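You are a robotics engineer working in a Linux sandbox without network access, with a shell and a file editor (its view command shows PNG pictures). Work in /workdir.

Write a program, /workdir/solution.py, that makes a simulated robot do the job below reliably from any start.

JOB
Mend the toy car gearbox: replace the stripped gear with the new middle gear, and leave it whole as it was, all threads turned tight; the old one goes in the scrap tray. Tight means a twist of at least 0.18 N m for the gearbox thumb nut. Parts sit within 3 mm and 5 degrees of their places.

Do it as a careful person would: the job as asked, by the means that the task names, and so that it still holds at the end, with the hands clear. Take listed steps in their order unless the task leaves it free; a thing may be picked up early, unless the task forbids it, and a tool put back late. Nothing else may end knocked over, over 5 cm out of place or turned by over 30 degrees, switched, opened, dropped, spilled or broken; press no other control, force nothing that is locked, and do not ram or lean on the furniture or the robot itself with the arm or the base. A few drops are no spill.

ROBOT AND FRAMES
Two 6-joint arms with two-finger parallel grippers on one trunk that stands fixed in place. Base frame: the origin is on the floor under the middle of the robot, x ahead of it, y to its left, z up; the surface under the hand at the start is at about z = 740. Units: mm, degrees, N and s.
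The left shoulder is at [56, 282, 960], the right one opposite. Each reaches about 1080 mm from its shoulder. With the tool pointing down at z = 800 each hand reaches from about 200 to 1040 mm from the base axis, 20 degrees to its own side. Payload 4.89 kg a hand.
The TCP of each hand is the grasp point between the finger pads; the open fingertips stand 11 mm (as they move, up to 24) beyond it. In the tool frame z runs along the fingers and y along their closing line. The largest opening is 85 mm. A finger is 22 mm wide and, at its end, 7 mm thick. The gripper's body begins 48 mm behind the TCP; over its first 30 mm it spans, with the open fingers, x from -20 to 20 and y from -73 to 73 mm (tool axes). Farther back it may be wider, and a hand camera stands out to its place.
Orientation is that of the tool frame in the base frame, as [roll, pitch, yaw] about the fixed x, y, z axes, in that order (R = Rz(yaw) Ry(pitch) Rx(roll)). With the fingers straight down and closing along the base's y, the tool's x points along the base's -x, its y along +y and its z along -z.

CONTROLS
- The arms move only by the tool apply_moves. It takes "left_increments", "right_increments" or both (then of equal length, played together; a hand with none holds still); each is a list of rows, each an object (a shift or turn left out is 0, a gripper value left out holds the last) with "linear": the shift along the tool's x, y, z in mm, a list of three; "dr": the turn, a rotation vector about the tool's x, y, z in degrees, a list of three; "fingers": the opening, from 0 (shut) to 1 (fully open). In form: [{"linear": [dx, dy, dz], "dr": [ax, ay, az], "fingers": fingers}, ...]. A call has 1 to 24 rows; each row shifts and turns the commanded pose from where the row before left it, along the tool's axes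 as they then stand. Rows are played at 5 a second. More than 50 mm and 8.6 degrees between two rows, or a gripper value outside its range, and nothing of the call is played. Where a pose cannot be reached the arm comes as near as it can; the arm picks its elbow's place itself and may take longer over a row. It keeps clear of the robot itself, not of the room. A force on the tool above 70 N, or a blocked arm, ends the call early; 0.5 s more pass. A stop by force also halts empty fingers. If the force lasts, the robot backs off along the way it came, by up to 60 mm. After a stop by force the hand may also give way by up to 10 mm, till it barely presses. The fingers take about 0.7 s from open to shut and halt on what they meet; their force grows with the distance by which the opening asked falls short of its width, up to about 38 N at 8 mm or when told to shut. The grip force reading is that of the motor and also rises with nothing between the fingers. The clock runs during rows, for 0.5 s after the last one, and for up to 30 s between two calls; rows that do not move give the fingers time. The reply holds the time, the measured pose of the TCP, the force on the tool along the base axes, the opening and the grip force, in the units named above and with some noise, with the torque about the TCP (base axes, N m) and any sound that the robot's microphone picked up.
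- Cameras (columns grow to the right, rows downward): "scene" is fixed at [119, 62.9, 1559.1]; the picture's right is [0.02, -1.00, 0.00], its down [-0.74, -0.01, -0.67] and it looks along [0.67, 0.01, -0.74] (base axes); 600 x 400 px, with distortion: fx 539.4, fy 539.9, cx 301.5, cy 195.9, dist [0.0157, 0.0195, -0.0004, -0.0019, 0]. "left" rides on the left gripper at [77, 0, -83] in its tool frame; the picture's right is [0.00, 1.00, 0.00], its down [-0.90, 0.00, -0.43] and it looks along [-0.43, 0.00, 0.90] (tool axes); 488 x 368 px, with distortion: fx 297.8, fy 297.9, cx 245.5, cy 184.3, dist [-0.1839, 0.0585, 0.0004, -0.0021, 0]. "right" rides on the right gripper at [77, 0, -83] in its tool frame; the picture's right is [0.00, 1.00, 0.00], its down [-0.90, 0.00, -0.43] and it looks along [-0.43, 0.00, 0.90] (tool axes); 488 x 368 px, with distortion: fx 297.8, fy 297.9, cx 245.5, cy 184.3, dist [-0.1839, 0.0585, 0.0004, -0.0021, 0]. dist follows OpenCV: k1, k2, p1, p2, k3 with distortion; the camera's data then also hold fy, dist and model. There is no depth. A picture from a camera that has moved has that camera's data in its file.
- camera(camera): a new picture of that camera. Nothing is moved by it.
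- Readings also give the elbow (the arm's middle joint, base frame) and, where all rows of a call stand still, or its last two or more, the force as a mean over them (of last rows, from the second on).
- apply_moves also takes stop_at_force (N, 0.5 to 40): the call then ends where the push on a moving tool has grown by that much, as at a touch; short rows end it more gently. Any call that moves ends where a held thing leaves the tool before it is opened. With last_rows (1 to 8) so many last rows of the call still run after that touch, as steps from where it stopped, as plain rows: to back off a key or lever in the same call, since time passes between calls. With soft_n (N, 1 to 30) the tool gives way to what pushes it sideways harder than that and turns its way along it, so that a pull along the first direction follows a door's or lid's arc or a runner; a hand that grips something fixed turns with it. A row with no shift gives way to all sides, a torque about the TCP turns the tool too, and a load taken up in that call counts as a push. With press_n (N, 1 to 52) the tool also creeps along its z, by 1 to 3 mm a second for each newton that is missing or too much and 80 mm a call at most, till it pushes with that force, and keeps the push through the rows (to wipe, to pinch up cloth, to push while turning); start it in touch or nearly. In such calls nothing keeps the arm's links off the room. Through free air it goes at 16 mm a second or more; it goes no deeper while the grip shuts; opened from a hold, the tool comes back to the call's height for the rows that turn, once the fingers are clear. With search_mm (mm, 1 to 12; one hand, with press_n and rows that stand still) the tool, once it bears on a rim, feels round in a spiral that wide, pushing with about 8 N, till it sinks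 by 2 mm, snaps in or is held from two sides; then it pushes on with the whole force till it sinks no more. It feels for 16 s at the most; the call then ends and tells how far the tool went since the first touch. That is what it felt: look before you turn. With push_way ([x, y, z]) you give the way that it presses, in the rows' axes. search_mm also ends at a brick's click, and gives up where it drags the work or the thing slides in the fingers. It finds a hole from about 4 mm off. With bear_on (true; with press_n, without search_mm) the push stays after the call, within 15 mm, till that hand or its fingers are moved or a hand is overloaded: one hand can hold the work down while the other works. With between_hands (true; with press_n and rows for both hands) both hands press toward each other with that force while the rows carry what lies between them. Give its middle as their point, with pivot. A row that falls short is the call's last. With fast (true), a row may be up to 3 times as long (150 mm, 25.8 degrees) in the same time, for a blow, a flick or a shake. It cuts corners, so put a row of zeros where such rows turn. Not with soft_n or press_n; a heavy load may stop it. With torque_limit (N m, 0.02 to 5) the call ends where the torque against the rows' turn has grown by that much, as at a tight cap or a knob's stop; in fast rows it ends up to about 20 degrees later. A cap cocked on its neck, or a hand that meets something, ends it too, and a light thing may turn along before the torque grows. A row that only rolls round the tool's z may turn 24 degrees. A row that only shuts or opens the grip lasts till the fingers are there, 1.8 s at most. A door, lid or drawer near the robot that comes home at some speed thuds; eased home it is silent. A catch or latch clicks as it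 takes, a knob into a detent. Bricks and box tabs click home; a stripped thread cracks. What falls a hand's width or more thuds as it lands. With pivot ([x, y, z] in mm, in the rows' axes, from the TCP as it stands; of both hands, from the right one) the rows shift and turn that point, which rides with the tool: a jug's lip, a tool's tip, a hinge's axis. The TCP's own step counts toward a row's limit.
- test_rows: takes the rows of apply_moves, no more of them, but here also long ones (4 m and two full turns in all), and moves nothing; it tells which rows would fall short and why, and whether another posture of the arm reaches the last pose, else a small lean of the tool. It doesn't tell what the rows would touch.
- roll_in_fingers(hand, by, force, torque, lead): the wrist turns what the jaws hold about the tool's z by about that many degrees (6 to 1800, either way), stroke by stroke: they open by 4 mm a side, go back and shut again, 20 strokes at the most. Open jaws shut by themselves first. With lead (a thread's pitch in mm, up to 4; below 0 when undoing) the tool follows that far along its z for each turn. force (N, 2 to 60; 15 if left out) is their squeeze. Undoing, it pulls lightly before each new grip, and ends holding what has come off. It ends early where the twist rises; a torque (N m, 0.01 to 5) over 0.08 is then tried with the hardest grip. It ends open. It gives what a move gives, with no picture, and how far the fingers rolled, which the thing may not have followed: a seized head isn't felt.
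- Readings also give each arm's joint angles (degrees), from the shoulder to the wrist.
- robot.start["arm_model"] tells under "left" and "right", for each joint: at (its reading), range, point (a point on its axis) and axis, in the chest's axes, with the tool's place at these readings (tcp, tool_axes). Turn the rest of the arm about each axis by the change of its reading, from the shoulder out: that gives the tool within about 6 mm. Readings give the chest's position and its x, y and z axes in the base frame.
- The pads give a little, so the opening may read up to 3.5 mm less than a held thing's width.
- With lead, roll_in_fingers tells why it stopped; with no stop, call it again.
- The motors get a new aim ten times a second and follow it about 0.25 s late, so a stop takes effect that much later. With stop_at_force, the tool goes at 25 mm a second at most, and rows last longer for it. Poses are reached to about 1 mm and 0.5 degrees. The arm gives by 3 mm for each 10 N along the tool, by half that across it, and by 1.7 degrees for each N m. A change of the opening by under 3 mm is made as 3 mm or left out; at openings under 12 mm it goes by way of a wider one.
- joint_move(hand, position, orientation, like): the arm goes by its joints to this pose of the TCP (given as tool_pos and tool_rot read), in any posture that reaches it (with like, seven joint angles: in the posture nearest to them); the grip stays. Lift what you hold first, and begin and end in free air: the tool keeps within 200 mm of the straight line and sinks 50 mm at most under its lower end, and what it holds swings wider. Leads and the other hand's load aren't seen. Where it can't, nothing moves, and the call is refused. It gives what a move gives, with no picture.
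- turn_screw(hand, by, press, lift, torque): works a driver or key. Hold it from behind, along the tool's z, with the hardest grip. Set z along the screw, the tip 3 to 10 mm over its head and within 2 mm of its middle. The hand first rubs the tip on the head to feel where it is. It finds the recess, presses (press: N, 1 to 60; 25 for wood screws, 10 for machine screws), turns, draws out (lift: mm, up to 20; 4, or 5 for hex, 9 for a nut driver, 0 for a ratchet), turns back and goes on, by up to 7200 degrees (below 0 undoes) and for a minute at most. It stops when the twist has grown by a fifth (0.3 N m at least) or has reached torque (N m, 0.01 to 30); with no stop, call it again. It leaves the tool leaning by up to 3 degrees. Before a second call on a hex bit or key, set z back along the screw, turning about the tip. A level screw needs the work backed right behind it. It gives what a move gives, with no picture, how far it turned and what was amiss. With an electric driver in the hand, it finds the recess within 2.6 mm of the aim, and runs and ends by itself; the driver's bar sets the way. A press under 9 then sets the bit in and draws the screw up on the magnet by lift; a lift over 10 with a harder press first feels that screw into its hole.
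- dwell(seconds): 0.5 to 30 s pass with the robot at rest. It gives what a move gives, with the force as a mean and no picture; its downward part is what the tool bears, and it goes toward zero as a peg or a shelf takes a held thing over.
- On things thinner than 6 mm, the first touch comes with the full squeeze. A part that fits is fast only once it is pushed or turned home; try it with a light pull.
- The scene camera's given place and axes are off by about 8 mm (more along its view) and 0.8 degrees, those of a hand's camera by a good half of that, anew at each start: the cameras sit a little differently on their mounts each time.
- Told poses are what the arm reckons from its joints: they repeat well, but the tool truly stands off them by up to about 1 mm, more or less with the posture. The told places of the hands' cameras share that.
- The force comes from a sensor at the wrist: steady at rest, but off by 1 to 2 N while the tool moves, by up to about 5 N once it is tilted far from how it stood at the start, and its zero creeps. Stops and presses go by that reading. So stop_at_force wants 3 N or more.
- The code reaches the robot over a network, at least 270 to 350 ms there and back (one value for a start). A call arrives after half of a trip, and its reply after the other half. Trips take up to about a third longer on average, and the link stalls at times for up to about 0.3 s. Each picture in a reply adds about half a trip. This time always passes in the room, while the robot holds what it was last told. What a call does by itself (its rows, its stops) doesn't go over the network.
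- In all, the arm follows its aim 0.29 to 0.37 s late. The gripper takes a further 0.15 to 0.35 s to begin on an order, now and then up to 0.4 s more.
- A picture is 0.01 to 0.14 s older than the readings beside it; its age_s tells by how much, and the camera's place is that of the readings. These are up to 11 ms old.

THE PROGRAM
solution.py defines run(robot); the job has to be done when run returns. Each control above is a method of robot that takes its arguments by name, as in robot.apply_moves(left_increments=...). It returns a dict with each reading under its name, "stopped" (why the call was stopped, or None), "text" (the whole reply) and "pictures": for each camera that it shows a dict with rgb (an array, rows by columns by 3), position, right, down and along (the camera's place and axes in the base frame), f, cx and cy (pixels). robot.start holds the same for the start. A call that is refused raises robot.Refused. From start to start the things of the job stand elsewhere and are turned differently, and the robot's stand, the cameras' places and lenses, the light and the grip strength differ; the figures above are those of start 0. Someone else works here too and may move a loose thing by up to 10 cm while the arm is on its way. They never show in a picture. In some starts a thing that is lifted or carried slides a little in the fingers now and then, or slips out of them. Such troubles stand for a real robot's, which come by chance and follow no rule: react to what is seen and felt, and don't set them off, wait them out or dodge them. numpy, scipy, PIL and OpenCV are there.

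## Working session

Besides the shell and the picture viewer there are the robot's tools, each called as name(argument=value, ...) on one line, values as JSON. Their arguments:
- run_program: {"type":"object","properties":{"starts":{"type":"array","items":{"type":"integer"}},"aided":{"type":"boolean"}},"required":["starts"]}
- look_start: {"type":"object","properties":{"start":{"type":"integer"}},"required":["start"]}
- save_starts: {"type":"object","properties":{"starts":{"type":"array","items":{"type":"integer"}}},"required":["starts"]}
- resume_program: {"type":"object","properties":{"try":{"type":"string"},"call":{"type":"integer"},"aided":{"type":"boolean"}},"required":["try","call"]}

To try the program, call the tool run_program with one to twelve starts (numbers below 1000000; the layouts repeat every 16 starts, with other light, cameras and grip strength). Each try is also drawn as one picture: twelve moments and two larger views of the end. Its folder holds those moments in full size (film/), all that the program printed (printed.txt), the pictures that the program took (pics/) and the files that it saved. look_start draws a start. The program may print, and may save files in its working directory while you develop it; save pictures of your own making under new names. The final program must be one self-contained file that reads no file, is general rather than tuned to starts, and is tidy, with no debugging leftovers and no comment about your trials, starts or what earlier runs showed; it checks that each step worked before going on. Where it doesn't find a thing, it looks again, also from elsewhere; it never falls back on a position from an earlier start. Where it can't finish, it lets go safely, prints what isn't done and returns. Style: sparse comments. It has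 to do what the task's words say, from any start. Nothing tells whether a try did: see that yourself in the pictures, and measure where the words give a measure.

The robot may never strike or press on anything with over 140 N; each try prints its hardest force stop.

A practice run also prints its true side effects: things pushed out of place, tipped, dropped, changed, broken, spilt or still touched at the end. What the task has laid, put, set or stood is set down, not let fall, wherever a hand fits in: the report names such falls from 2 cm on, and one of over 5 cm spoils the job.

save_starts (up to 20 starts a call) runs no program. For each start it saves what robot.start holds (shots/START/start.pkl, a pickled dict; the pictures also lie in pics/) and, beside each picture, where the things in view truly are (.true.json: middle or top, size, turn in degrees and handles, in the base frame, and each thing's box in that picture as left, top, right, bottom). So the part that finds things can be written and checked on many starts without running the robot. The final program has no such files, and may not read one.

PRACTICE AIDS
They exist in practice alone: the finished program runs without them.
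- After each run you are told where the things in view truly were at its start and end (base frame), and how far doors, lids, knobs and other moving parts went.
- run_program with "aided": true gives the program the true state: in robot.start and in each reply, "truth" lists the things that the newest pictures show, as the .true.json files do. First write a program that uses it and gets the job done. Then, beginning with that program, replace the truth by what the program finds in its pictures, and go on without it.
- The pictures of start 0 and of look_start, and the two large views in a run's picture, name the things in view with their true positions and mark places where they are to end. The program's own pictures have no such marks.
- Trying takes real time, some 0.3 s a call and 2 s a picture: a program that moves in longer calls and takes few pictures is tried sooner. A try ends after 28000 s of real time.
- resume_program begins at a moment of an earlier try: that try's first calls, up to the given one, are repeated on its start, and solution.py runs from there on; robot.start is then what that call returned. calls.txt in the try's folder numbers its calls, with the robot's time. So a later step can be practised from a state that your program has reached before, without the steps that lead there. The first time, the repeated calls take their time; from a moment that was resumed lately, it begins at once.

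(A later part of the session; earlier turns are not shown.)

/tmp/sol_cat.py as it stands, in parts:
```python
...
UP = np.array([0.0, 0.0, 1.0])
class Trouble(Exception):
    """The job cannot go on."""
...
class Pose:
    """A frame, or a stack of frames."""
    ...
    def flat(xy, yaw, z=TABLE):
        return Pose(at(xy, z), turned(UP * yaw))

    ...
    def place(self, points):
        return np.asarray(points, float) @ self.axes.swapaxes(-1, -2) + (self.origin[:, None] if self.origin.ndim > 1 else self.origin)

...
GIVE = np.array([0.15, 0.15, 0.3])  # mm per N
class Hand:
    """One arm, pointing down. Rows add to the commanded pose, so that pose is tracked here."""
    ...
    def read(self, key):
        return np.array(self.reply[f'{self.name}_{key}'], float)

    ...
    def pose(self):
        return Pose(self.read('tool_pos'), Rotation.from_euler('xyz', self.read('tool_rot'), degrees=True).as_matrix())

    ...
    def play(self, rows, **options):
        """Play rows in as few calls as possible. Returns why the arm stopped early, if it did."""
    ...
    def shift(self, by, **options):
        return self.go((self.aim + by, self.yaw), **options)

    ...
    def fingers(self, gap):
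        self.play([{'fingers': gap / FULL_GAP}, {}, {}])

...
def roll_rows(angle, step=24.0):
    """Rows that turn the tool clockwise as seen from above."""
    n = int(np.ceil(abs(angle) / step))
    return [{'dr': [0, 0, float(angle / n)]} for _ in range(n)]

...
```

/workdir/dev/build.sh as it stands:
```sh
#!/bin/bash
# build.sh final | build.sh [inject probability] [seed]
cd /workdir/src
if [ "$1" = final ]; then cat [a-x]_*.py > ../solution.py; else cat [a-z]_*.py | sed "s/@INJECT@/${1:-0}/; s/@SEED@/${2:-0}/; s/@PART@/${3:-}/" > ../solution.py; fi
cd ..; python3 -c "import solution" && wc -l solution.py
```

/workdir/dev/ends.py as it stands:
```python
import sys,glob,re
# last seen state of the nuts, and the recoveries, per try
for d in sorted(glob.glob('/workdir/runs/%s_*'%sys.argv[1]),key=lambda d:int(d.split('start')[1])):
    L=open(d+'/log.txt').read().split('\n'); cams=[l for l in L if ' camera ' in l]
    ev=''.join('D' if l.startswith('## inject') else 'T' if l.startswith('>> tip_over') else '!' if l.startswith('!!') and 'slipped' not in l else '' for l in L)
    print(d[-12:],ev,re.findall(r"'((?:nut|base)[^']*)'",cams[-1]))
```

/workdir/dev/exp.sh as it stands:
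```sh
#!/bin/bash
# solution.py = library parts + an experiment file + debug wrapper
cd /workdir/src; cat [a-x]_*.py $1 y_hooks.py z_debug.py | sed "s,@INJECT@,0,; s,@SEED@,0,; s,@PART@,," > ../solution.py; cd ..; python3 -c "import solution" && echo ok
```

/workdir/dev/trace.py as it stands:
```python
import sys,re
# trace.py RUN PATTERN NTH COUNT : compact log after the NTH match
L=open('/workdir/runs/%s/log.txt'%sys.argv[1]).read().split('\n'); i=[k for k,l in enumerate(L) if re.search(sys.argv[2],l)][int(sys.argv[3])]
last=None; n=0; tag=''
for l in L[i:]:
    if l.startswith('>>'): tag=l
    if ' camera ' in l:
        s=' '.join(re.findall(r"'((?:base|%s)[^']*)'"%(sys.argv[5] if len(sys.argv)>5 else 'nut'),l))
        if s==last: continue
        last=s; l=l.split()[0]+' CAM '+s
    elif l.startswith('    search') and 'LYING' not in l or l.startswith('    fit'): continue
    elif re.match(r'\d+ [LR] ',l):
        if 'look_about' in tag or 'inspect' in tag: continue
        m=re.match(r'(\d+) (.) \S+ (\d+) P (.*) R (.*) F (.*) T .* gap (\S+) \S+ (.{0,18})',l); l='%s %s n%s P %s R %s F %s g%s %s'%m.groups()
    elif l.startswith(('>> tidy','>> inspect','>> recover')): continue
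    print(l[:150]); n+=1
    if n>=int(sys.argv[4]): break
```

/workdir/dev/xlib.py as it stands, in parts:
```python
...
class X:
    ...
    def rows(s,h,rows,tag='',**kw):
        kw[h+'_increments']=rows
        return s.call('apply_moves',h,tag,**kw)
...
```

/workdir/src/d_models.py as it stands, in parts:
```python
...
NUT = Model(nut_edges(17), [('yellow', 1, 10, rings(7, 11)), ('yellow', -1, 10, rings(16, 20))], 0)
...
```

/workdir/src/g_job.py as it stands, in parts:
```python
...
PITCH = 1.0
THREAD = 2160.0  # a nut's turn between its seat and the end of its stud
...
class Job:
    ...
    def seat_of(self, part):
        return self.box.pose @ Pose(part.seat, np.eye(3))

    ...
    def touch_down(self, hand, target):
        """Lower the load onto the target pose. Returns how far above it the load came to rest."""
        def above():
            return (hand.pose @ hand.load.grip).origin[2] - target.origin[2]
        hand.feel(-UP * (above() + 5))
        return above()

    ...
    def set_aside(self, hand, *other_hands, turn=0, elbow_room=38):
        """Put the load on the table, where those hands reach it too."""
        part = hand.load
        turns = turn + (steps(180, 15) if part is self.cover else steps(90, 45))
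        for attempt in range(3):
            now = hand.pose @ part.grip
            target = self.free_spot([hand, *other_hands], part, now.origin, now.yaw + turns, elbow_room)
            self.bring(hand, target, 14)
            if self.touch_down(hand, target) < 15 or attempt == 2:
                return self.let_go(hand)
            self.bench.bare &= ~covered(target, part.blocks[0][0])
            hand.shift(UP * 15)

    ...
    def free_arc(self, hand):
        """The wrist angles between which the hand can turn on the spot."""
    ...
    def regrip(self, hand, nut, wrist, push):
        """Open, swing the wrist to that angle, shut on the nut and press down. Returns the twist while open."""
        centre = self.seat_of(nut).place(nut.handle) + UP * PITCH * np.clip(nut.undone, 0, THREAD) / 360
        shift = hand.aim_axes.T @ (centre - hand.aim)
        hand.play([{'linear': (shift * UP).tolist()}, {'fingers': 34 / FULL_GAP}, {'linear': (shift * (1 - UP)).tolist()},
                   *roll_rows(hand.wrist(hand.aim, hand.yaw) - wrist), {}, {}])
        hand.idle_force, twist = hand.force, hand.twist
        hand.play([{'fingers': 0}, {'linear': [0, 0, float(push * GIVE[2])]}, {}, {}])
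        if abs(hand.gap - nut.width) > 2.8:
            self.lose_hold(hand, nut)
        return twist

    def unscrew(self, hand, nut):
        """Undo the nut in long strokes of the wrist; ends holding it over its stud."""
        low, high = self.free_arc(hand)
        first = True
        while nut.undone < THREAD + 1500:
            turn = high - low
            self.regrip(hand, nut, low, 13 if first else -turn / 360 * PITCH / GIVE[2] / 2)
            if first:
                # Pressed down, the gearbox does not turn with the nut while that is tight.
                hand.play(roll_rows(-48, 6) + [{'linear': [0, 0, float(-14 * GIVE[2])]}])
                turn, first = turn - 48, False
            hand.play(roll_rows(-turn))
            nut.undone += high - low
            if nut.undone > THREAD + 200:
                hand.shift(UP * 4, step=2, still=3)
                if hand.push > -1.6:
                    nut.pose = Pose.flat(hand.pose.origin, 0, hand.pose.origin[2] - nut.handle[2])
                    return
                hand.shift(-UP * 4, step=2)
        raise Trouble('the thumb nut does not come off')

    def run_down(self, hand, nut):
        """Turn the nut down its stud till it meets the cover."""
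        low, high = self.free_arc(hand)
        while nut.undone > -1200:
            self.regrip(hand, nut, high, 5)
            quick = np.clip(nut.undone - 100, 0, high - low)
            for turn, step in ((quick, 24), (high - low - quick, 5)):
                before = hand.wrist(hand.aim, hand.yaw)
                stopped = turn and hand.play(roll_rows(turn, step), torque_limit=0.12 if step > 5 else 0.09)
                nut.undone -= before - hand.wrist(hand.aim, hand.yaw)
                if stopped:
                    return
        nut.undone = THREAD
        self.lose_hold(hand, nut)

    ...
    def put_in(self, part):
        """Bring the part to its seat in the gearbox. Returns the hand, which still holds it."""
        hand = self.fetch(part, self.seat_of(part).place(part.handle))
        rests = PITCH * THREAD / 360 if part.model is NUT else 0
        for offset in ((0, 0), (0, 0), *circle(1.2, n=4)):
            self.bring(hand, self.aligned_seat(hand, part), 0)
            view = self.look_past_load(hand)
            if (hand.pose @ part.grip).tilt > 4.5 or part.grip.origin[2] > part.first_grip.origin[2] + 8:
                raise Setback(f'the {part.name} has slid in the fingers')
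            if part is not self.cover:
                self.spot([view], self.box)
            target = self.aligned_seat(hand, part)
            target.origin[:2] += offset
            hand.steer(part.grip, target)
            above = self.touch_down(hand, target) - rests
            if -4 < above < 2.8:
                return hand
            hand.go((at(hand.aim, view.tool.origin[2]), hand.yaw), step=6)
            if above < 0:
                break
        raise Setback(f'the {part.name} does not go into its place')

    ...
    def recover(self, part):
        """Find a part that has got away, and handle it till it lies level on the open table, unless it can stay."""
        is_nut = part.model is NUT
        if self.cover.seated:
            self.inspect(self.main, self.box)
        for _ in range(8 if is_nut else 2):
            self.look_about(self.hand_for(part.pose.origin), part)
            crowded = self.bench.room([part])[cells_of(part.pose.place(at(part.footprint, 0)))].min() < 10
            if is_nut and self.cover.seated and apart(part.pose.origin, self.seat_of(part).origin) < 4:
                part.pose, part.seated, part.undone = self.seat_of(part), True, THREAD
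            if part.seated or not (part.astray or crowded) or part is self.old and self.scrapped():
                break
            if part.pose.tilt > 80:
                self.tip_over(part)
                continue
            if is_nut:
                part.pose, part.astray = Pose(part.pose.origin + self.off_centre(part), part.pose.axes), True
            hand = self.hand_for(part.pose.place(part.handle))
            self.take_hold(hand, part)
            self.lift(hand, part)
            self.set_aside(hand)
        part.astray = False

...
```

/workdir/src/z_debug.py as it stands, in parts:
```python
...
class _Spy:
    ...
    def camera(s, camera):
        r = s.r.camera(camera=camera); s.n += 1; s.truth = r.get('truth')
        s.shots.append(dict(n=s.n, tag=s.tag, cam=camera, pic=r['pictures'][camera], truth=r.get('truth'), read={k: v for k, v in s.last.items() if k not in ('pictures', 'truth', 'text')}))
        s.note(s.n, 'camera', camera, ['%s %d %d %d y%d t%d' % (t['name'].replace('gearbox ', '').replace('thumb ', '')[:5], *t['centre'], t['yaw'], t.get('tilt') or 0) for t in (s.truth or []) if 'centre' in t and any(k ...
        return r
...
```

```bash
cd /workdir; sed -n '72,143p' runs/037_start102/log.txt | grep -v "^    search\|^    fit\| 2 P " | cut -c1-170 | sed -n '1,4p;24,60p'; cat dev/after.sh
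```

```text
>> set_aside right
## inject thumb nut 0 10
59 R 169.6 3 P 753.8 -130.1 836.0 R 179.9 -0.1 -12.7 F -0.79 0.12 0.15 T 0.0 -0.12 -0.01 gap 0.0 26.4 injected drop 
!! set_aside Setback('the thumb nut slipped out of the fingers')
>> take_hold right thumb nut
73 R 204.4 4 P 734.2 -135.1 856.9 R -179.9 0.2 -102.8 F -0.4 1.0 -0.6 T -0.14 -0.08 0.0 gap 39.6 0.0  
74 camera right ['base 695 -126 766 y-103 t0', 'middl 690 135 750 y168 t0', 'drive 684 -176 782 y-103 t0', 'cover 695 -126 793 y-103 t0', 'nut 656 -118 793 y-103 t0', 'nu
75 R 206.6 3 P 734.2 -135.1 857.0 R -179.9 0.2 -102.8 F -0.48 0.85 -0.63 T -0.15 -0.07 0.0 gap 39.6 0.0  
76 R 209.3 8 P 734.3 -135.0 829.2 R 179.9 -0.2 -102.8 F -0.39 -0.09 -0.09 T 0.02 -0.07 0.0 gap 39.6 0.1  
77 R 211.7 7 P 734.3 -135.0 815.2 R 179.9 -0.2 -102.8 F 0.71 -0.15 0.48 T 0.01 0.09 0.01 gap 39.6 0.0  
78 R 213.8 3 P 734.3 -134.9 815.4 R 179.9 -0.2 -102.8 F 0.83 -0.1 0.63 T 0.01 0.04 0.0 gap 25.6 33.0  
>> unscrew right thumb nut
79 R 218.2 15 P 734.6 -134.7 820.8 R 179.7 0.2 24.3 F -0.28 -0.28 -0.23 T 0.05 -0.08 0.01 gap 34.4 0.2  
80 R 220.7 4 P 734.9 -135.0 821.0 R 179.7 0.1 24.4 F -1.8 -1.88 7.7 T 0.04 0.0 0.0 gap 25.6 32.9  
81 R 224.4 9 P 735.0 -134.7 823.0 R 179.9 -0.2 72.3 F 0.0 0.3 0.3 T -0.05 -0.02 0.0 gap 24.8 32.8  
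82 R 227.8 12 P 734.7 -134.5 822.2 R 179.9 0.0 0.4 F 0.0 0.3 0.5 T -0.05 -0.01 0.0 gap 24.8 32.7  
83 R 230.8 5 P 734.8 -134.5 825.9 R 179.9 0.0 0.3 F -0.59 -0.57 0.06 T 0.07 -0.07 -0.01 gap 24.8 32.6  
>> lift right thumb nut
84 R 232.4 3 P 734.8 -134.4 835.2 R 179.9 0.1 0.3 F 0.3 -0.5 -0.5 T 0.07 0.02 -0.01 gap 24.8 32.5  
>> set_aside right
85 R 236.1 10 P 803.6 -116.8 805.0 R -179.9 -0.1 -44.6 F -1.0 -0.7 -0.7 T 0.09 -0.16 -0.01 gap 24.8 32.8  
>> touch_down right
86 R 241.3 23 P 803.7 -116.1 769.3 R -179.9 -0.1 -44.6 F -0.9 -0.2 0.7 T 0.01 -0.15 0.0 gap 24.8 32.9 stopped in row 22 (right hand): the force on the tool changed by as 
    above -0.7
>> let_go right
87 R 243.3 3 P 803.7 -116.1 769.3 R -179.9 -0.1 -44.6 F -0.6 -0.11 0.15 T -0.01 -0.11 0.01 gap 40.0 0.1  
88 R 245.1 4 P 803.7 -116.0 811.2 R -179.9 -0.1 -44.6 F -0.8 -0.6 -0.2 T 0.08 -0.13 -0.01 gap 40.0 0.1  
>> take_hold right thumb nut
89 R 249.2 15 P 656.1 -117.3 856.7 R -179.7 0.2 -102.8 F 0.2 0.2 -0.4 T -0.02 0.0 -0.01 gap 40.0 0.1  
90 camera right ['base 695 -147 766 y-70 t0', 'middl 690 135 750 y168 t0', 'drive 713 -195 782 y-70 t0', 'cover 695 -147 793 y-70 t0', 'nut 658 -162 793 y-70 t0', 'nut 80
#!/bin/bash
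# after.sh RUN PATTERN NTH COUNT: condensed log after the nth match
f=/workdir/runs/$1/log.txt; n=$(grep -n "$2" $f | sed -n "${3:-1}p" | cut -d: -f1)
sed -n "$n,$((n+${4:-60}))p" $f | grep -v "^    search\|>> touch_down" | sed -E "s/stopped in row [0-9]+ \(\w+ hand\): /STOP /; s/; the commanded pose.*//; s/the force on the tool changed by as much as was asked/touch/; s/ T [-0-9. ]+ gap/ gap/; s/, 'scrap[^']*'//" | cut -c1-${5:-230}
```

```bash
cd /workdir; cat > /tmp/e.py <<'EOF'

def run(robot):
    h = Hand(robot, 'right')
    def show(t): print(t, h.pose.origin, round(h.pose.yaw,1), h.force, h.twist, h.gap)
    h.play([{'fingers': 34/85},{},{}]); h.shift(UP*6); h.fingers(0); show('grip')
    for k in range(4):
        h.shift(UP*1.5, step=1.5, still=3); show('up')
    h.shift(UP*6, step=1.5, still=3); show('up')
    r = robot.camera(camera='right'); print([(t['name'], t.get('centre'), t.get('yaw'), t.get('tilt')) for t in r['truth'] if 'nut' in t['name'] or 'base' in t['name']])
EOF
dev/exp.sh /tmp/e.py
```

```text
ok
```

resume_program(try="037_start102", call=78, aided=true)

```text
start 102: the program ran to its end; ended at 230 s after 9 calls; force stops 0; side effects: drive nut1 is still touched; picture: runs/038_start102/film.png
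truly, at the start (base frame, mm): gearbox base middle [696.0, -126.0, 766.0], turned -104.0 degrees; middle gear middle [690.0, 135.0, 750.0], turned 168.0 degrees; drive gear middle [683.0, -176.0, 782.0], turned -104.0 degrees; gearbox cover middle [696.0, -126.0, 793.0], turned -104.0 degrees; gearbox thumb nut middle [656.0, -118.0, 793.0], turned -104.0 degrees; gearbox thumb nut middle [734.0, -137.0, 793.0], turned -104.0 degrees; scrap tray inside top [495.0, -28.0, 744.0], turned -135.0 degrees; scrap tray middle [495.0, -28.0, 751.0], turned -135.0 degrees; gearbox leaflet middle [930.0, -219.0, 873.0], turned -139.0 degrees
truly, at the end (base frame, mm): gearbox base middle [695.0, -126.0, 766.0], turned -103.0 degrees; middle gear middle [690.0, 135.0, 750.0], turned 168.0 degrees; drive gear middle [684.0, -176.0, 782.0], turned -103.0 degrees; gearbox cover middle [695.0, -126.0, 793.0], turned -103.0 degrees; gearbox thumb nut middle [656.0, -118.0, 793.0], turned -103.0 degrees; gearbox thumb nut middle [734.0, -136.0, 811.0], turned 68.0 degrees; scrap tray inside top [495.0, -28.0, 744.0], turned -135.0 degrees; gearbox leaflet middle [930.0, -219.0, 873.0], turned -139.0 degrees; scrap tray middle [495.0, -28.0, 751.0], turned -135.0 degrees; circuit breaker middle [986.0, 180.0, 777.0], turned -135.0 degrees
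grip [ 734.4 -135.2  821.3] -102.9 [-0.02 -0.18 -0.04] -0.01 25.6
up [ 734.3 -135.   822.7] -102.8 [ 0.13 -0.07 -1.54] 0.0 25.6
up [ 734.2 -135.   823.9] -102.9 [-0.59 -0.33 -0.42] -0.02 25.6
up [ 734.4 -134.9  825.4] -102.8 [-0.69 -0.26 -0.24] -0.02 25.6
up [ 734.7 -134.9  826.9] -102.8 [-0.55 -0.64 -0.31] -0.01 25.6
up [ 734.5 -134.9  832.3] -102.8 [-0.99 -0.48 -0.31] -0.01 25.6
[('gearbox base', [695.0, -126.0, 766.0], -103.0, 0), ('gearbox thumb nut', [656.0, -118.0, 793.0], -103.0, 0), ('gearbox thumb nut', [734.0, -136.0, 811.0], 68.0, 0)]
```

```bash
cd /workdir; python3 - <<'EOF'
def edit(p,*pairs):
    s=open(p).read()
    for a,b in pairs:
        assert s.count(a)==1,(s.count(a),a); s=s.replace(a,b)
    open(p,'w').write(s)
s=open('src/g_job.py').read()
old=s[s.index('    def unscrew(self'):s.index('    def run_down(self')]
edit('src/g_job.py',
(old,'''    def unscrew(self, hand, nut):
        """Undo the nut in long strokes of the wrist; ends holding it over its stud."""
        low, high = self.free_arc(hand)
        while nut.undone < THREAD + 1500:
            if nut.undone >= THREAD:
                hand.shift(UP * 4, step=2, still=3)
                if hand.push > -1.6:
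                    nut.pose = Pose.flat(hand.pose.origin, 0, hand.pose.origin[2] - nut.handle[2])
                    return
                hand.shift(-UP * 4, step=2)
            turn = high - low
            self.regrip(hand, nut, low, -turn / 360 * PITCH / GIVE[2] / 2 if nut.undone else 13)
            if not nut.undone:
                # Pressed down, the gearbox does not turn with the nut while that is tight.
                hand.play(roll_rows(-48, 6) + [{'linear': [0, 0, float(-14 * GIVE[2])]}])
                turn -= 48
            hand.play(roll_rows(-turn))
            nut.undone += high - low
        raise Trouble('the thumb nut does not come off')

'''),
("return self.box.pose @ Pose(part.seat, np.eye(3))","return self.box.pose @ Pose(part.seat + UP * PITCH * np.clip(part.undone, 0, THREAD) / 360, np.eye(3))"),
('''        centre = self.seat_of(nut).place(nut.handle) + UP * PITCH * np.clip(nut.undone, 0, THREAD) / 360
        shift = hand.aim_axes.T @ (centre - hand.aim)
''','''        shift = hand.aim_axes.T @ (self.seat_of(nut).place(nut.handle) - hand.aim)
'''),
("        rests = PITCH * THREAD / 360 if part.model is NUT else 0\n",""),
("self.touch_down(hand, target) - rests","self.touch_down(hand, target)"),
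("part.pose, part.seated, part.undone = self.seat_of(part), True, THREAD","part.seated, part.undone = True, THREAD"),
)
EOF
python3 - <<'EOF'
import glob,re,numpy as np
# pull tests in earlier runs
out=[]
for f in glob.glob('/workdir/runs/03[0-7]_*/log.txt'):
    L=open(f).read().split('\n'); on=False
    for i,l in enumerate(L):
        if l.startswith('>> unscrew'): on=True; rows=[]
        elif l.startswith('>>') and on:
            on=False; out.append(len(rows))
        elif on: rows.append(l)
import collections; print(collections.Counter(out))
EOF
dev/build.sh 4 3 nut
```

```text
Counter({26: 63, 5: 3, 4: 2})
1534 solution.py
```

run_program(starts=[131,102,103,104,105,106,107,108], aided=true)

```text
start 131: the program ran to its end; ended at 1228 s after 495 calls; force stops 0; side effects: none; picture: runs/039_start131/film.png
truly, at the start (base frame, mm): gearbox base middle [736.0, 18.0, 766.0], turned 44.0 degrees; middle gear middle [807.0, -141.0, 750.0], turned -28.0 degrees; drive gear middle [773.0, 54.0, 782.0], turned 44.0 degrees; gearbox cover middle [736.0, 18.0, 793.0], turned 44.0 degrees; gearbox thumb nut middle [765.0, -10.0, 793.0], turned 44.0 degrees; gearbox thumb nut middle [709.0, 48.0, 793.0], turned 44.0 degrees; scrap tray inside top [930.0, 120.0, 744.0], turned 90.0 degrees; circuit breaker middle [730.0, -375.0, 777.0], turned 90.0 degrees; earth leakage switch middle [610.0, -420.0, 777.0], turned 90.0 degrees; circuit breaker middle [737.0, -425.0, 777.0], turned 90.0 degrees; blank module middle [612.0, -490.0, 773.0], turned 90.0 degrees; circuit breaker middle [732.0, -475.0, 777.0], turned 90.0 degrees; circuit breaker middle [735.0, -525.0, 777.0], turned 90.0 degrees; main switch middle [615.0, -560.0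, 777.0], turned 90.0 degrees; gearbox leaflet middle [461.0, -48.0, 873.0], turned 97.0 degrees; circuit breaker middle [738.0, -575.0, 777.0], turned 90.0 degrees
truly, at the end (base frame, mm): gearbox base middle [737.0, 19.0, 766.0], turned 44.0 degrees; drive gear middle [774.0, 54.0, 782.0], turned -48.0 degrees; gearbox cover middle [737.0, 19.0, 793.0], turned 44.0 degrees; gearbox thumb nut middle [765.0, -9.0, 793.0], turned -151.0 degrees; gearbox thumb nut middle [710.0, 49.0, 793.0], turned -153.0 degrees; stripped gear middle [929.0, 120.0, 754.0], turned 48.0 degrees; scrap tray inside top [930.0, 120.0, 744.0], turned 90.0 degrees; fuse box leaflet middle [411.0, -795.0, 873.0], turned 90.0 degrees; blank module middle [612.0, -490.0, 773.0], turned 90.0 degrees; main switch middle [615.0, -560.0, 777.0], turned 90.0 degrees; earth leakage switch middle [610.0, -420.0, 777.0], turned 90.0 degrees
the thumb nut slipped out of the fingers; trying again
the thumb nut slipped out of the fingers; trying again
the thumb nut slipped out of the fingers; trying again
the thumb nut slipped out of the fingers; trying again

start 102: the program ran to its end; ended at 5575 s after 2187 calls; force stops 0; side effects: none; picture: runs/039_start102/film.png
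truly, at the start (base frame, mm): gearbox base middle [696.0, -126.0, 766.0], turned -104.0 degrees; middle gear middle [690.0, 135.0, 750.0], turned 168.0 degrees; drive gear middle [683.0, -176.0, 782.0], turned -104.0 degrees; gearbox cover middle [696.0, -126.0, 793.0], turned -104.0 degrees; gearbox thumb nut middle [656.0, -118.0, 793.0], turned -104.0 degrees; gearbox thumb nut middle [734.0, -137.0, 793.0], turned -104.0 degrees; scrap tray inside top [495.0, -28.0, 744.0], turned -135.0 degrees; scrap tray middle [495.0, -28.0, 751.0], turned -135.0 degrees; gearbox leaflet middle [930.0, -219.0, 873.0], turned -139.0 degrees
truly, at the end (base frame, mm): gearbox base middle [699.0, -120.0, 766.0], turned -102.0 degrees; drive gear middle [688.0, -170.0, 782.0], turned -115.0 degrees; gearbox cover middle [699.0, -120.0, 793.0], turned -102.0 degrees; gearbox thumb nut middle [573.0, -143.0, 752.0], turned -175.0 degrees; gearbox thumb nut middle [738.0, -129.0, 793.0], turned -107.0 degrees; stripped gear middle [495.0, -28.0, 754.0], turned -87.0 degrees; scrap tray inside top [495.0, -28.0, 744.0], turned -135.0 degrees
the thumb nut slipped out of the fingers; trying again
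the fingers did not get hold of the thumb nut; trying again
the thumb nut slipped out of the fingers; trying again
the thumb nut slipped out of the fingers; trying again
the thumb nut is out of reach; trying again
the thumb nut does not lie level; trying again
the thumb nut slipped out of the fingers; trying again
the thumb nut does not lie level; trying again
the thumb nut does not lie level; trying again
the thumb nut does not lie level; trying again
the thumb nut does not lie level; trying again
the thumb nut does not lie level; trying again
the thumb nut does not lie level; trying again
the thumb nut does not lie level; trying again
the thumb nut does not lie level; trying again
the thumb nut does not lie level; trying again
the thumb nut does not lie level; trying again
Stopped: too many setbacks. Not done: screw the thumb nut tight; slide the gearbox back to where it stood.

start 103: the program ran to its end; ended at 1129 s after 468 calls; force stops 0; side effects: none; picture: runs/039_start103/film.png
truly, at the start (base frame, mm): gearbox base middle [678.0, -59.0, 766.0], turned -163.0 degrees; middle gear middle [599.0, 88.0, 750.0], turned 171.0 degrees; drive gear middle [629.0, -74.0, 782.0], turned -163.0 degrees; gearbox cover middle [678.0, -59.0, 793.0], turned -163.0 degrees; gearbox thumb nut middle [665.0, -21.0, 793.0], turned -163.0 degrees; gearbox thumb nut middle [689.0, -97.0, 793.0], turned -163.0 degrees; scrap tray inside top [460.0, 7.0, 744.0], turned -135.0 degrees; gearbox leaflet middle [881.0, -176.0, 873.0], turned -138.0 degrees; scrap tray middle [460.0, 7.0, 751.0], turned -135.0 degrees
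truly, at the end (base frame, mm): gearbox base middle [677.0, -58.0, 766.0], turned -163.0 degrees; middle gear middle [664.0, -62.0, 768.0], turned 159.0 degrees; drive gear middle [628.0, -73.0, 782.0], turned -164.0 degrees; gearbox cover middle [678.0, -58.0, 793.0], turned -163.0 degrees; gearbox thumb nut middle [664.0, -20.0, 793.0], turned 3.0 degrees; gearbox thumb nut middle [688.0, -97.0, 793.0], turned 90.0 degrees; stripped gear middle [460.0, 8.0, 754.0], turned -138.0 degrees; scrap tray inside top [460.0, 7.0, 744.0], turned -135.0 degrees
the thumb nut slipped out of the fingers; trying again
the thumb nut slipped out of the fingers; trying again
the thumb nut slipped out of the fingers; trying again
the thumb nut slipped out of the fingers; trying again

start 104: the program ran to its end; ended at 1621 s after 668 calls; force stops 0; side effects: none; picture: runs/039_start104/film.png
truly, at the start (base frame, mm): gearbox base middle [555.0, -163.0, 766.0], turned -103.0 degrees; middle gear middle [685.0, 18.0, 750.0], turned 151.0 degrees; drive gear middle [544.0, -212.0, 782.0], turned -103.0 degrees; gearbox cover middle [555.0, -163.0, 793.0], turned -103.0 degrees; gearbox thumb nut middle [516.0, -155.0, 793.0], turned -103.0 degrees; gearbox thumb nut middle [594.0, -173.0, 793.0], turned -103.0 degrees; scrap tray inside top [389.0, -64.0, 744.0], turned -135.0 degrees; scrap tray middle [389.0, -64.0, 751.0], turned -135.0 degrees
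truly, at the end (base frame, mm): gearbox base middle [544.0, -137.0, 766.0], turned -120.0 degrees; middle gear middle [537.0, -148.0, 768.0], turned 137.0 degrees; drive gear middle [518.0, -181.0, 782.0], turned -109.0 degrees; gearbox cover middle [544.0, -137.0, 793.0], turned -120.0 degrees; gearbox thumb nut middle [440.0, -194.0, 752.0], turned 64.0 degrees; gearbox thumb nut middle [578.0, -158.0, 793.0], turned 20.0 degrees; stripped gear middle [389.0, -63.0, 754.0], turned -78.0 degrees; scrap tray inside top [389.0, -63.0, 744.0], turned -135.0 degrees
the thumb nut slipped out of the fingers; trying again
the thumb nut slipped out of the fingers; trying again
the thumb nut slipped out of the fingers; trying again
the thumb nut does not lie level; trying again
the thumb nut slipped out of the fingers; trying again
Stopped: the thumb nut does not come up. Not done: screw the thumb nut tight; slide the gearbox back to where it stood.

start 105: the program ran to its end; ended at 1249 s after 510 calls; force stops 0; side effects: none; picture: runs/039_start105/film.png
truly, at the start (base frame, mm): gearbox base middle [657.0, 51.0, 766.0], turned 149.0 degrees; middle gear middle [771.0, 178.0, 750.0], turned -65.0 degrees; drive gear middle [614.0, 78.0, 782.0], turned 149.0 degrees; gearbox cover middle [657.0, 51.0, 793.0], turned 149.0 degrees; gearbox thumb nut middle [677.0, 86.0, 793.0], turned 149.0 degrees; gearbox thumb nut middle [636.0, 18.0, 793.0], turned 149.0 degrees; scrap tray inside top [424.0, -28.0, 744.0], turned -135.0 degrees; gearbox leaflet middle [907.0, -159.0, 873.0], turned -118.0 degrees; scrap tray middle [424.0, -28.0, 751.0], turned -135.0 degrees
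truly, at the end (base frame, mm): gearbox base middle [656.0, 52.0, 766.0], turned 149.0 degrees; drive gear middle [613.0, 78.0, 782.0], turned 149.0 degrees; gearbox cover middle [657.0, 52.0, 793.0], turned 149.0 degrees; gearbox thumb nut middle [635.0, 18.0, 793.0], turned -9.0 degrees; gearbox thumb nut middle [676.0, 87.0, 793.0], turned -64.0 degrees; stripped gear middle [425.0, -29.0, 754.0], turned 138.0 degrees; scrap tray inside top [424.0, -28.0, 744.0], turned -135.0 degrees
the thumb nut slipped out of the fingers; trying again
the fingers did not get hold of the thumb nut; trying again
the thumb nut slipped out of the fingers; trying again
the fingers did not get hold of the thumb nut; trying again
the thumb nut does not lie level; trying again
the thumb nut slipped out of the fingers; trying again
the thumb nut slipped out of the fingers; trying again

start 106: the program ran to its end; ended at 1328 s after 567 calls; force stops 0; side effects: none; picture: runs/039_start106/film.png
truly, at the start (base frame, mm): gearbox base middle [731.0, -7.0, 766.0], turned 150.0 degrees; middle gear middle [811.0, 130.0, 750.0], turned 176.0 degrees; drive gear middle [686.0, 18.0, 782.0], turned 150.0 degrees; gearbox cover middle [731.0, -7.0, 793.0], turned 150.0 degrees; gearbox thumb nut middle [750.0, 28.0, 793.0], turned 150.0 degrees; gearbox thumb nut middle [710.0, -41.0, 793.0], turned 150.0 degrees; scrap tray inside top [495.0, -28.0, 744.0], turned -135.0 degrees; scrap tray middle [495.0, -28.0, 751.0], turned -135.0 degrees
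truly, at the end (base frame, mm): gearbox base middle [729.0, -7.0, 766.0], turned 150.0 degrees; first gear middle [751.0, -20.0, 758.0], turned 150.0 degrees; middle gear middle [718.0, -1.0, 768.0], turned 8.0 degrees; drive gear middle [685.0, 18.0, 782.0], turned 72.0 degrees; gearbox cover middle [729.0, -7.0, 793.0], turned 150.0 degrees; gearbox thumb nut middle [749.0, 28.0, 793.0], turned -104.0 degrees; gearbox thumb nut middle [708.0, -41.0, 793.0], turned -39.0 degrees; stripped gear middle [495.0, -28.0, 754.0], turned 162.0 degrees; scrap tray inside top [495.0, -28.0, 744.0], turned -135.0 degrees
the thumb nut slipped out of the fingers; trying again
the thumb nut slipped out of the fingers; trying again
the thumb nut slipped out of the fingers; trying again
the thumb nut slipped out of the fingers; trying again

start 107: the program ran to its end; ended at 1206 s after 494 calls; force stops 0; side effects: none; picture: runs/039_start107/film.png
truly, at the start (base frame, mm): gearbox base middle [650.0, -221.0, 766.0], turned -140.0 degrees; middle gear middle [732.0, -73.0, 750.0], turned 56.0 degrees; drive gear middle [611.0, -253.0, 782.0], turned -140.0 degrees; gearbox cover middle [650.0, -221.0, 793.0], turned -140.0 degrees; gearbox thumb nut middle [624.0, -191.0, 793.0], turned -140.0 degrees; gearbox thumb nut middle [675.0, -252.0, 793.0], turned -140.0 degrees; scrap tray inside top [583.0, -39.0, 744.0], turned -65.0 degrees; scrap tray middle [583.0, -39.0, 751.0], turned -65.0 degrees
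truly, at the end (base frame, mm): gearbox base middle [650.0, -222.0, 766.0], turned -140.0 degrees; middle gear middle [640.0, -231.0, 768.0], turned 3.0 degrees; drive gear middle [611.0, -255.0, 782.0], turned -153.0 degrees; gearbox cover middle [650.0, -222.0, 793.0], turned -140.0 degrees; gearbox thumb nut middle [623.0, -192.0, 793.0], turned -38.0 degrees; gearbox thumb nut middle [674.0, -254.0, 793.0], turned -98.0 degrees; stripped gear middle [583.0, -39.0, 754.0], turned -116.0 degrees; scrap tray inside top [583.0, -39.0, 744.0], turned -65.0 degrees
the thumb nut slipped out of the fingers; trying again
the thumb nut slipped out of the fingers; trying again
the thumb nut slipped out of the fingers; trying again
the thumb nut slipped out of the fingers; trying again

start 108: the program ran to its end; ended at 1276 s after 509 calls; force stops 0; side effects: none; picture: runs/039_start108/film.png
truly, at the start (base frame, mm): gearbox base middle [650.0, -52.0, 766.0], turned -151.0 degrees; middle gear middle [877.0, 39.0, 750.0], turned -146.0 degrees; drive gear middle [605.0, -76.0, 782.0], turned -151.0 degrees; gearbox cover middle [650.0, -52.0, 793.0], turned -151.0 degrees; gearbox thumb nut middle [630.0, -17.0, 793.0], turned -151.0 degrees; gearbox thumb nut middle [669.0, -87.0, 793.0], turned -151.0 degrees; scrap tray inside top [460.0, -134.0, 744.0], turned -135.0 degrees; scrap tray middle [460.0, -134.0, 751.0], turned -135.0 degrees
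truly, at the end (base frame, mm): gearbox base middle [649.0, -53.0, 766.0], turned -151.0 degrees; first gear middle [671.0, -40.0, 758.0], turned -151.0 degrees; middle gear middle [638.0, -59.0, 768.0], turned 104.0 degrees; drive gear middle [604.0, -77.0, 782.0], turned -165.0 degrees; gearbox cover middle [650.0, -52.0, 793.0], turned -151.0 degrees; gearbox thumb nut middle [629.0, -18.0, 793.0], turned -52.0 degrees; gearbox thumb nut middle [668.0, -88.0, 793.0], turned 37.0 degrees; stripped gear middle [460.0, -134.0, 754.0], turned -153.0 degrees; scrap tray inside top [460.0, -134.0, 744.0], turned -135.0 degrees
the thumb nut slipped out of the fingers; trying again
the thumb nut slipped out of the fingers; trying again
the thumb nut slipped out of the fingers; trying again
the thumb nut slipped out of the fingers; trying again
```

```bash
cd /workdir; cp -r src dev/src_v4; python3 dev/ends.py 039; python3 dev/trace.py 039_start102 '## inject' 3 400 | grep -E "CAM|LYING.*740|>> (tip|set|take)|!!|n3 P.* g2[0-9]|above" | cut -c1-115 | head -60
```

```text
039_start102 D!DTTTTTTTTDTT!!TDTTTTTTTT!TTTTTTTT!TTTTTTTT!TTTTTTTT!TTTTTTTT!TTTTTTTT!TTTTTTTT!TTTTTTTT!TTTTTTTT!TTTTTTTT! ['base 699 -120 766 y-102 t0', 'nut 573 -143 752 y-175 t90', 'nut 738 -129 793 y-107 t0']
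039_start103 DTTDDD ['base 677 -58 766 y-163 t0', 'nut 664 -20 793 y3 t0', 'nut 688 -97 793 y90 t0']
039_start104 DDTTTTTTTTDTT!TDTTTTTT! ['base 545 -156 766 y-112 t0', 'nut 438 -181 752 y49 t90', 'nut 581 -172 793 y28 t0']
039_start105 D!DT!!TDTTD ['base 656 52 766 y149 t0', 'nut 635 18 793 y-9 t0', 'nut 676 87 793 y-64 t0']
039_start106 DTTTDDDT ['base 729 -7 766 y150 t0', 'nut 749 28 793 y-104 t0', 'nut 708 -41 793 y-39 t0']
039_start107 DDTTDD ['base 650 -222 766 y-140 t0', 'nut 623 -192 793 y-38 t0', 'nut 674 -254 793 y-98 t0']
039_start108 DDDDTT ['base 649 -53 766 y-151 t0', 'nut 629 -18 793 y-52 t0', 'nut 668 -88 793 y37 t0']
039_start131 DDDD ['base 737 19 766 y44 t0', 'nut 765 -9 793 y-151 t0', 'nut 710 49 793 y-153 t0']
!! set_aside Setback('the thumb nut slipped out of the fingers')
605 CAM base 698 -120 766 y-102 t0 nut 546 -160 752 y-158 t90 nut 737 -130 793 y-107 t0
    search LYING_NUT -> (548.2 -162.0 740.0 y-66.0 t0.0) score 0.78
>> tip_over thumb nut
>> take_hold right thumb nut
619 R n3 P 551.3 -167.9 770.3 R -162.4 -9.9 52.5 F 0.15 -0.33 0.57 g25.2  
>> set_aside right
    above 2.0
626 CAM base 698 -120 766 y-102 t0 nut 568 -147 752 y-68 t90 nut 737 -130 793 y-107 t0
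    search LYING_NUT -> (570.5 -145.7 740.0 y24.0 t0.0) score 0.77
>> tip_over thumb nut
>> take_hold right thumb nut
639 R n3 P 575.4 -143.8 767.6 R -174.9 19.2 39.9 F 0.55 -2.32 4.76 g28.1  
>> set_aside right
    above 2.2
646 CAM base 698 -120 766 y-102 t0 nut 563 -145 752 y22 t90 nut 737 -130 793 y-107 t0
    search LYING_NUT -> (561.9 -141.7 740.0 y114.0 t0.0) score 0.76
>> tip_over thumb nut
>> take_hold right thumb nut
657 R n3 P 560.3 -136.7 766.3 R -180.0 20.1 114.0 F 0.28 -0.13 -0.16 g25.6  
>> set_aside right
    above 2.4
664 CAM base 698 -120 766 y-102 t0 nut 569 -141 752 y114 t90 nut 737 -130 793 y-107 t0
    search LYING_NUT -> (565.6 -142.3 740.0 y-156.0 t0.0) score 0.77
>> tip_over thumb nut
>> take_hold right thumb nut
676 R n3 P 560.7 -144.1 767.6 R 174.6 -19.1 39.6 F -0.25 -1.25 2.22 g27.6  
>> set_aside right
    above 2.5
683 CAM base 698 -120 766 y-102 t0 nut 573 -142 752 y-154 t90 nut 737 -130 793 y-107 t0
    search LYING_NUT -> (574.4 -144.4 740.0 y-66.0 t0.0) score 0.78
>> tip_over thumb nut
>> take_hold right thumb nut
694 R n3 P 577.3 -151.8 773.3 R -169.4 -17.3 82.3 F -0.03 -0.35 0.83 g27.6  
>> set_aside right
    above 2.4
701 CAM base 699 -120 766 y-102 t0 nut 575 -139 752 y-64 t90 nut 737 -130 793 y-107 t0
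    search LYING_NUT -> (577.5 -137.0 740.0 y24.0 t0.0) score 0.77
>> tip_over thumb nut
>> take_hold right thumb nut
713 R n3 P 582.7 -134.4 767.7 R -174.3 19.2 40.2 F -0.45 -0.42 -0.26 g27.6  
>> set_aside right
    above 2.8
720 CAM base 699 -120 766 y-102 t0 nut 571 -137 752 y27 t90 nut 738 -129 793 y-107 t0
    search LYING_NUT -> (570.2 -133.4 740.0 y114.0 t0.0) score 0.77
>> tip_over thumb nut
>> take_hold right thumb nut
733 R n3 P 568.5 -128.3 766.3 R -179.9 19.9 114.2 F 0.57 -0.54 0.22 g25.9  
>> set_aside right
    above 2.5
740 CAM base 699 -120 766 y-102 t0 nut 570 -140 752 y114 t90 nut 738 -129 793 y-107 t0
    search LYING_NUT -> (566.4 -141.6 740.0 y-156.0 t0.0) score 0.77
>> tip_over thumb nut
>> take_hold right thumb nut
752 R n3 P 561.3 -143.8 767.5 R 174.6 -19.5 39.8 F -0.38 -0.31 2.94 g27.6  
>> set_aside right
    above 2.4
759 CAM base 699 -120 766 y-102 t0 nut 573 -142 752 y-155 t90 nut 738 -129 793 y-107 t0
>> take_hold right thumb nut
    search LYING_NUT -> (574.2 -145.3 740.0 y-66.0 t0.0) score 0.78
```

```bash
cd /workdir; python3 dev/trace.py 039_start104 '## inject' 3 60 | grep -v "n2 P" | cut -c1-125
```

```text
## inject thumb nut 14 24
551 R n17 P 435.0 -169.7 785.9 R 179.9 0.0 -114.2 F -0.28 0.62 -0.23 g0.0 injected drop 
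!! set_aside Setback('the thumb nut slipped out of the fingers')
552 R n3 P 435.0 -169.7 785.9 R 179.9 0.0 -114.2 F -0.27 0.61 -0.23 g40.0  
553 R n4 P 435.0 -169.8 827.4 R 180.0 0.0 -114.2 F 0.6 0.5 -1.2 g40.0  
555 CAM base 554 -155 766 y-107 t0 nut 405 -213 752 y18 t90 nut 592 -168 793 y33 t0
>> look_about right thumb nut
    search LYING_NUT -> (405.9 -215.8 740.0 y-72.0 t0.0) score 0.82
    search LYING_NUT -> (418.9 -225.8 785.0 y48.0 t0.0) score 0.23
>> tip_over thumb nut
>> take_hold right thumb nut
568 R n6 P 411.2 -213.1 857.3 R 179.9 0.0 -72.0 F 0.0 -0.2 -0.3 g52.5  
569 R n5 P 410.6 -212.9 813.8 R 179.9 0.0 -71.9 F 0.11 0.16 -0.91 g52.5  
570 R n8 P 410.9 -212.7 785.9 R 179.9 0.0 -71.9 F 0.12 -0.03 -0.55 g52.5  
571 R n8 P 411.1 -212.9 767.0 R 179.9 0.0 -71.9 F 0.26 0.04 -0.42 g52.5  
572 R n3 P 411.1 -212.9 767.0 R 179.9 0.0 -71.9 F 0.2 0.09 -0.31 g25.3  
>> lift right thumb nut
573 R n17 P 410.7 -213.1 859.5 R 179.9 0.0 -71.9 F 0.2 0.3 -0.6 g25.3  
>> set_aside right
574 R n10 P 436.1 -180.0 818.4 R -179.8 0.0 -27.1 F 0.2 0.1 -0.3 g25.3  
>> touch_down right
575 R n24 P 436.5 -179.9 771.3 R -179.8 -0.1 -27.1 F 0.2 0.0 -1.0 g25.3  
576 R n7 P 436.4 -179.9 767.1 R -179.8 -0.1 -27.1 F 0.4 0.1 -0.3 g25.3 stopped in row 4 (
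    above 1.0
>> let_go right
577 R n3 P 436.4 -179.9 767.1 R -179.8 -0.1 -27.1 F 0.29 -0.01 -0.94 g40.0  
578 R n4 P 436.4 -180.0 808.8 R -179.8 -0.1 -27.1 F -0.2 0.9 -1.3 g40.0  
>> look_about right thumb nut
580 CAM base 554 -155 766 y-107 t0 nut 434 -181 752 y63 t90 nut 592 -168 793 y33 t0
    search LYING_NUT -> (436.4 -182.7 740.0 y-24.0 t0.0) score 0.80
    search LYING_NUT -> (422.4 -185.7 785.0 y-36.0 t0.0) score 0.22
>> tip_over thumb nut
>> take_hold right thumb nut
585 R n17 P 455.6 -190.5 809.5 R 174.5 -19.2 172.1 F -0.8 -0.1 0.2 g52.5  
586 R n3 P 455.6 -190.5 809.6 R 174.5 -19.2 172.0 F -0.76 -0.12 -0.04 g52.5  
587 R n8 P 446.5 -186.8 782.5 R 174.5 -19.2 172.0 F -0.74 -0.87 0.0 g52.5  
591 R n8 P 440.6 -185.0 765.7 R 174.5 -19.2 172.0 F -0.74 -0.76 0.19 g52.5  
592 R n3 P 440.8 -185.4 767.4 R 174.9 -19.2 171.9 F -1.23 -2.67 3.39 g28.0  
>> lift right thumb nut
593 R n5 P 441.1 -184.6 787.2 R 174.8 -19.1 171.9 F -0.2 -0.4 0.1 g28.0  
>> set_aside right
594 R n17 P 436.4 -180.4 785.1 R -179.9 0.0 -99.2 F 0.3 0.2 -0.9 g28.0  
>> touch_down right
595 R n14 P 436.1 -180.3 769.7 R -179.9 0.0 -99.3 F 0.7 0.2 0.1 g28.0 stopped in row 11 
    above 2.4
>> let_go right
596 R n3 P 436.1 -180.3 769.7 R -179.9 0.0 -99.3 F 0.54 0.18 -0.13 g40.3  
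597 R n4 P 436.3 -180.4 811.7 R -179.9 0.0 -99.3 F 0.4 -0.3 -0.7 g40.3  
>> look_about right thumb nut
599 CAM base 554 -155 766 y-107 t0 nut 438 -178 752 y153 t90 nut 592 -168 793 y33 t0
    search LYING_NUT -> (439.1 -174.8 740.0 y66.0 t0.0) score 0.80
    search LYING_NUT -> (441.1 -163.8 785.0 y-144.0 t0.0) score 0.22
>> tip_over thumb nut
>> take_hold right thumb nut
604 R n7 P 447.8 -155.8 814.0 R 179.8 20.1 66.2 F -0.2 0.1 -1.6 g52.5  
605 R n3 P 447.7 -155.8 808.8 R 179.9 20.1 66.2 F 0.39 0.02 -1.11 g52.5  
606 R n8 P 443.5 -164.5 782.8 R 179.9 20.1 66.2 F 0.54 0.38 -1.26 g52.5  
```

```bash
cd /workdir; tail -75 runs/039_start104/log.txt | grep -v "^    search\|^    fit\| 2 P " | cut -c1-210 | sed -E "s/'(middl|drive|cover|strip|scrap)[^']*',? ?//g" | tail -48
```

```text
636 R 1530.7 18 P 436.1 -179.3 899.4 R -180.0 0.1 -164.8 F 0.4 0.5 -1.3 T -0.05 0.03 -0.02 gap 85.1 0.0  
637 camera right ['base 544 -156 766 y-112 t0', 'nut 439 -181 752 y-39 t90', 'nut 581 -172 793 y28 t0', 'strip 389 -63
638 R 1535.8 18 P 436.0 -179.1 899.3 R 179.9 0.2 -44.9 F 0.3 0.6 -0.8 T -0.07 0.03 -0.01 gap 85.1 0.0  
639 camera right ['base 544 -156 766 y-112 t0', 'nut 439 -181 752 y-39 t90', 'nut 581 -172 793 y28 t0', 'strip 389 -63
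>> tip_over thumb nut
>> take_hold right thumb nut
640 R 1542.3 24 P 428.8 -189.9 861.8 R 161.3 7.1 158.1 F 0.4 -0.1 0.4 T 0.02 0.02 -0.02 gap 52.0 0.1  
641 R 1546.5 16 P 422.6 -198.1 814.9 R 179.9 -19.9 48.0 F 0.7 0.3 0.2 T -0.03 0.05 0.0 gap 52.0 0.1  
642 R 1548.1 3 P 421.8 -199.3 809.6 R 179.9 -19.9 48.1 F 0.57 0.48 0.32 T -0.04 0.01 -0.03 gap 52.0 0.1  
643 R 1550.7 8 P 428.7 -191.5 783.1 R 179.9 -19.9 48.1 F 0.97 -0.07 0.2 T 0.01 0.1 0.02 gap 52.0 0.0  
644 R 1553.3 8 P 433.0 -186.8 766.0 R 179.9 -19.9 48.1 F 0.23 -0.06 0.22 T 0.01 -0.01 -0.02 gap 52.0 0.2  
645 R 1555.5 3 P 432.9 -186.8 766.1 R 179.9 -19.9 48.1 F 0.24 -0.07 0.25 T 0.05 -0.02 -0.01 gap 25.9 33.3  
>> lift right thumb nut
646 R 1557.3 4 P 433.2 -186.8 781.9 R 179.9 -19.9 48.1 F 0.5 0.0 -0.4 T 0.03 0.0 -0.02 gap 25.9 33.8  
>> set_aside right
647 R 1562.3 17 P 435.6 -179.7 784.7 R -179.8 0.0 138.1 F 0.6 0.1 -1.1 T 0.0 0.06 -0.01 gap 25.9 33.2  
>> touch_down right
648 R 1565.4 14 P 435.8 -179.7 768.8 R -179.8 0.0 138.0 F 0.1 0.0 -0.4 T 0.04 -0.03 0.0 gap 25.9 33.9 stopped in row 11 (right hand): the force on the tool changed by as much as was asked; the commanded pose no
    above 2.8
>> let_go right
649 R 1567.4 3 P 435.7 -179.7 768.8 R -179.8 0.0 138.0 F 0.02 0.14 -0.5 T 0.0 0.02 0.0 gap 39.7 0.1  
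650 R 1569.2 4 P 435.4 -179.8 810.4 R -179.9 0.0 138.0 F 0.4 0.2 -1.3 T 0.0 0.04 -0.02 gap 39.7 0.1  
>> look_about right thumb nut
651 R 1573.2 11 P 435.5 -179.8 899.6 R 179.9 -0.1 75.1 F 0.2 0.4 -1.2 T -0.03 0.01 -0.03 gap 85.1 0.2  
652 camera right ['base 545 -156 766 y-112 t0', 'nut 438 -181 752 y49 t90', 'nut 581 -172 793 y28 t0', 'strip 389 -63 
653 R 1578.3 18 P 435.5 -180.3 899.6 R 179.6 -0.2 -164.7 F 0.4 -0.1 -1.0 T 0.04 0.04 -0.01 gap 85.1 0.0  
654 camera right ['base 545 -156 766 y-112 t0', 'nut 438 -181 752 y49 t90', 'nut 581 -172 793 y28 t0', 'strip 389 -63 
655 R 1583.4 18 P 435.6 -180.1 899.8 R -179.6 0.0 -44.8 F 0.6 0.7 -0.3 T -0.09 0.07 -0.02 gap 85.1 0.1  
656 camera right ['base 545 -156 766 y-112 t0', 'nut 438 -181 752 y49 t90', 'nut 581 -172 793 y28 t0', 'strip 389 -63 
>> tip_over thumb nut
>> take_hold right thumb nut
657 R 1589.1 20 P 455.9 -197.9 824.7 R 162.3 -9.6 -160.5 F -0.1 0.4 1.1 T -0.11 -0.04 -0.01 gap 52.0 0.0  
658 R 1590.9 4 P 456.8 -199.5 811.1 R 162.9 -9.6 -160.6 F -1.06 -4.07 8.45 T -0.18 -0.09 -0.08 gap 53.1 2.3  
659 R 1593.5 8 P 449.7 -192.4 783.2 R 162.7 -9.9 -160.5 F 0.81 -2.46 3.98 T 0.02 -0.02 -0.05 gap 56.8 1.0  
661 R 1597.5 8 P 444.3 -186.4 767.0 R 162.7 -9.9 -160.6 F -0.02 -2.53 4.46 T 0.04 -0.09 -0.06 gap 58.4 1.0  
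662 R 1603.9 3 P 443.7 -186.7 766.4 R 162.1 -9.7 -160.5 F -2.19 -1.08 5.3 T 0.09 -0.12 -0.06 gap 35.2 9.8  
>> lift right thumb nut
663 R 1605.1 5 P 443.5 -186.4 778.4 R 162.2 -9.8 -160.6 F -0.5 -0.6 0.4 T 0.07 -0.04 -0.09 gap 35.2 6.6 stopped in row 3 (right hand): the held thing left the tool; the commanded pose is now the measured one 
!! lift Trouble('the thumb nut does not come up')
>> set_aside right
664 R 1607.4 3 P 441.4 -185.6 787.6 R 162.2 -9.8 -160.6 F -0.8 -0.6 0.8 T 0.05 -0.11 -0.08 gap 35.2 6.2  
>> touch_down right
665 R 1610.8 17 P 441.0 -185.7 767.1 R 162.2 -9.8 -160.6 F -0.3 -1.1 1.2 T 0.06 -0.05 -0.05 gap 35.2 6.4 stopped in row 13 (right hand): the force on the tool changed by as much as was asked; the commanded pose
    above 2.5
>> let_go right
666 R 1614.0 3 P 441.7 -186.3 768.1 R 162.2 -9.6 -160.7 F -0.65 -0.81 4.6 T 0.01 -0.13 -0.04 gap 46.7 0.7  
667 R 1615.8 4 P 441.1 -185.8 809.1 R 162.2 -9.8 -160.7 F -0.1 -0.4 0.0 T 0.03 -0.01 -0.06 gap 40.8 0.4  
668 R 1620.7 20 P 399.6 -519.5 1147.8 R -180.0 -0.3 179.9 F 0.3 0.6 -0.7 T -0.06 0.03 -0.01 gap 40.3 0.1  
```

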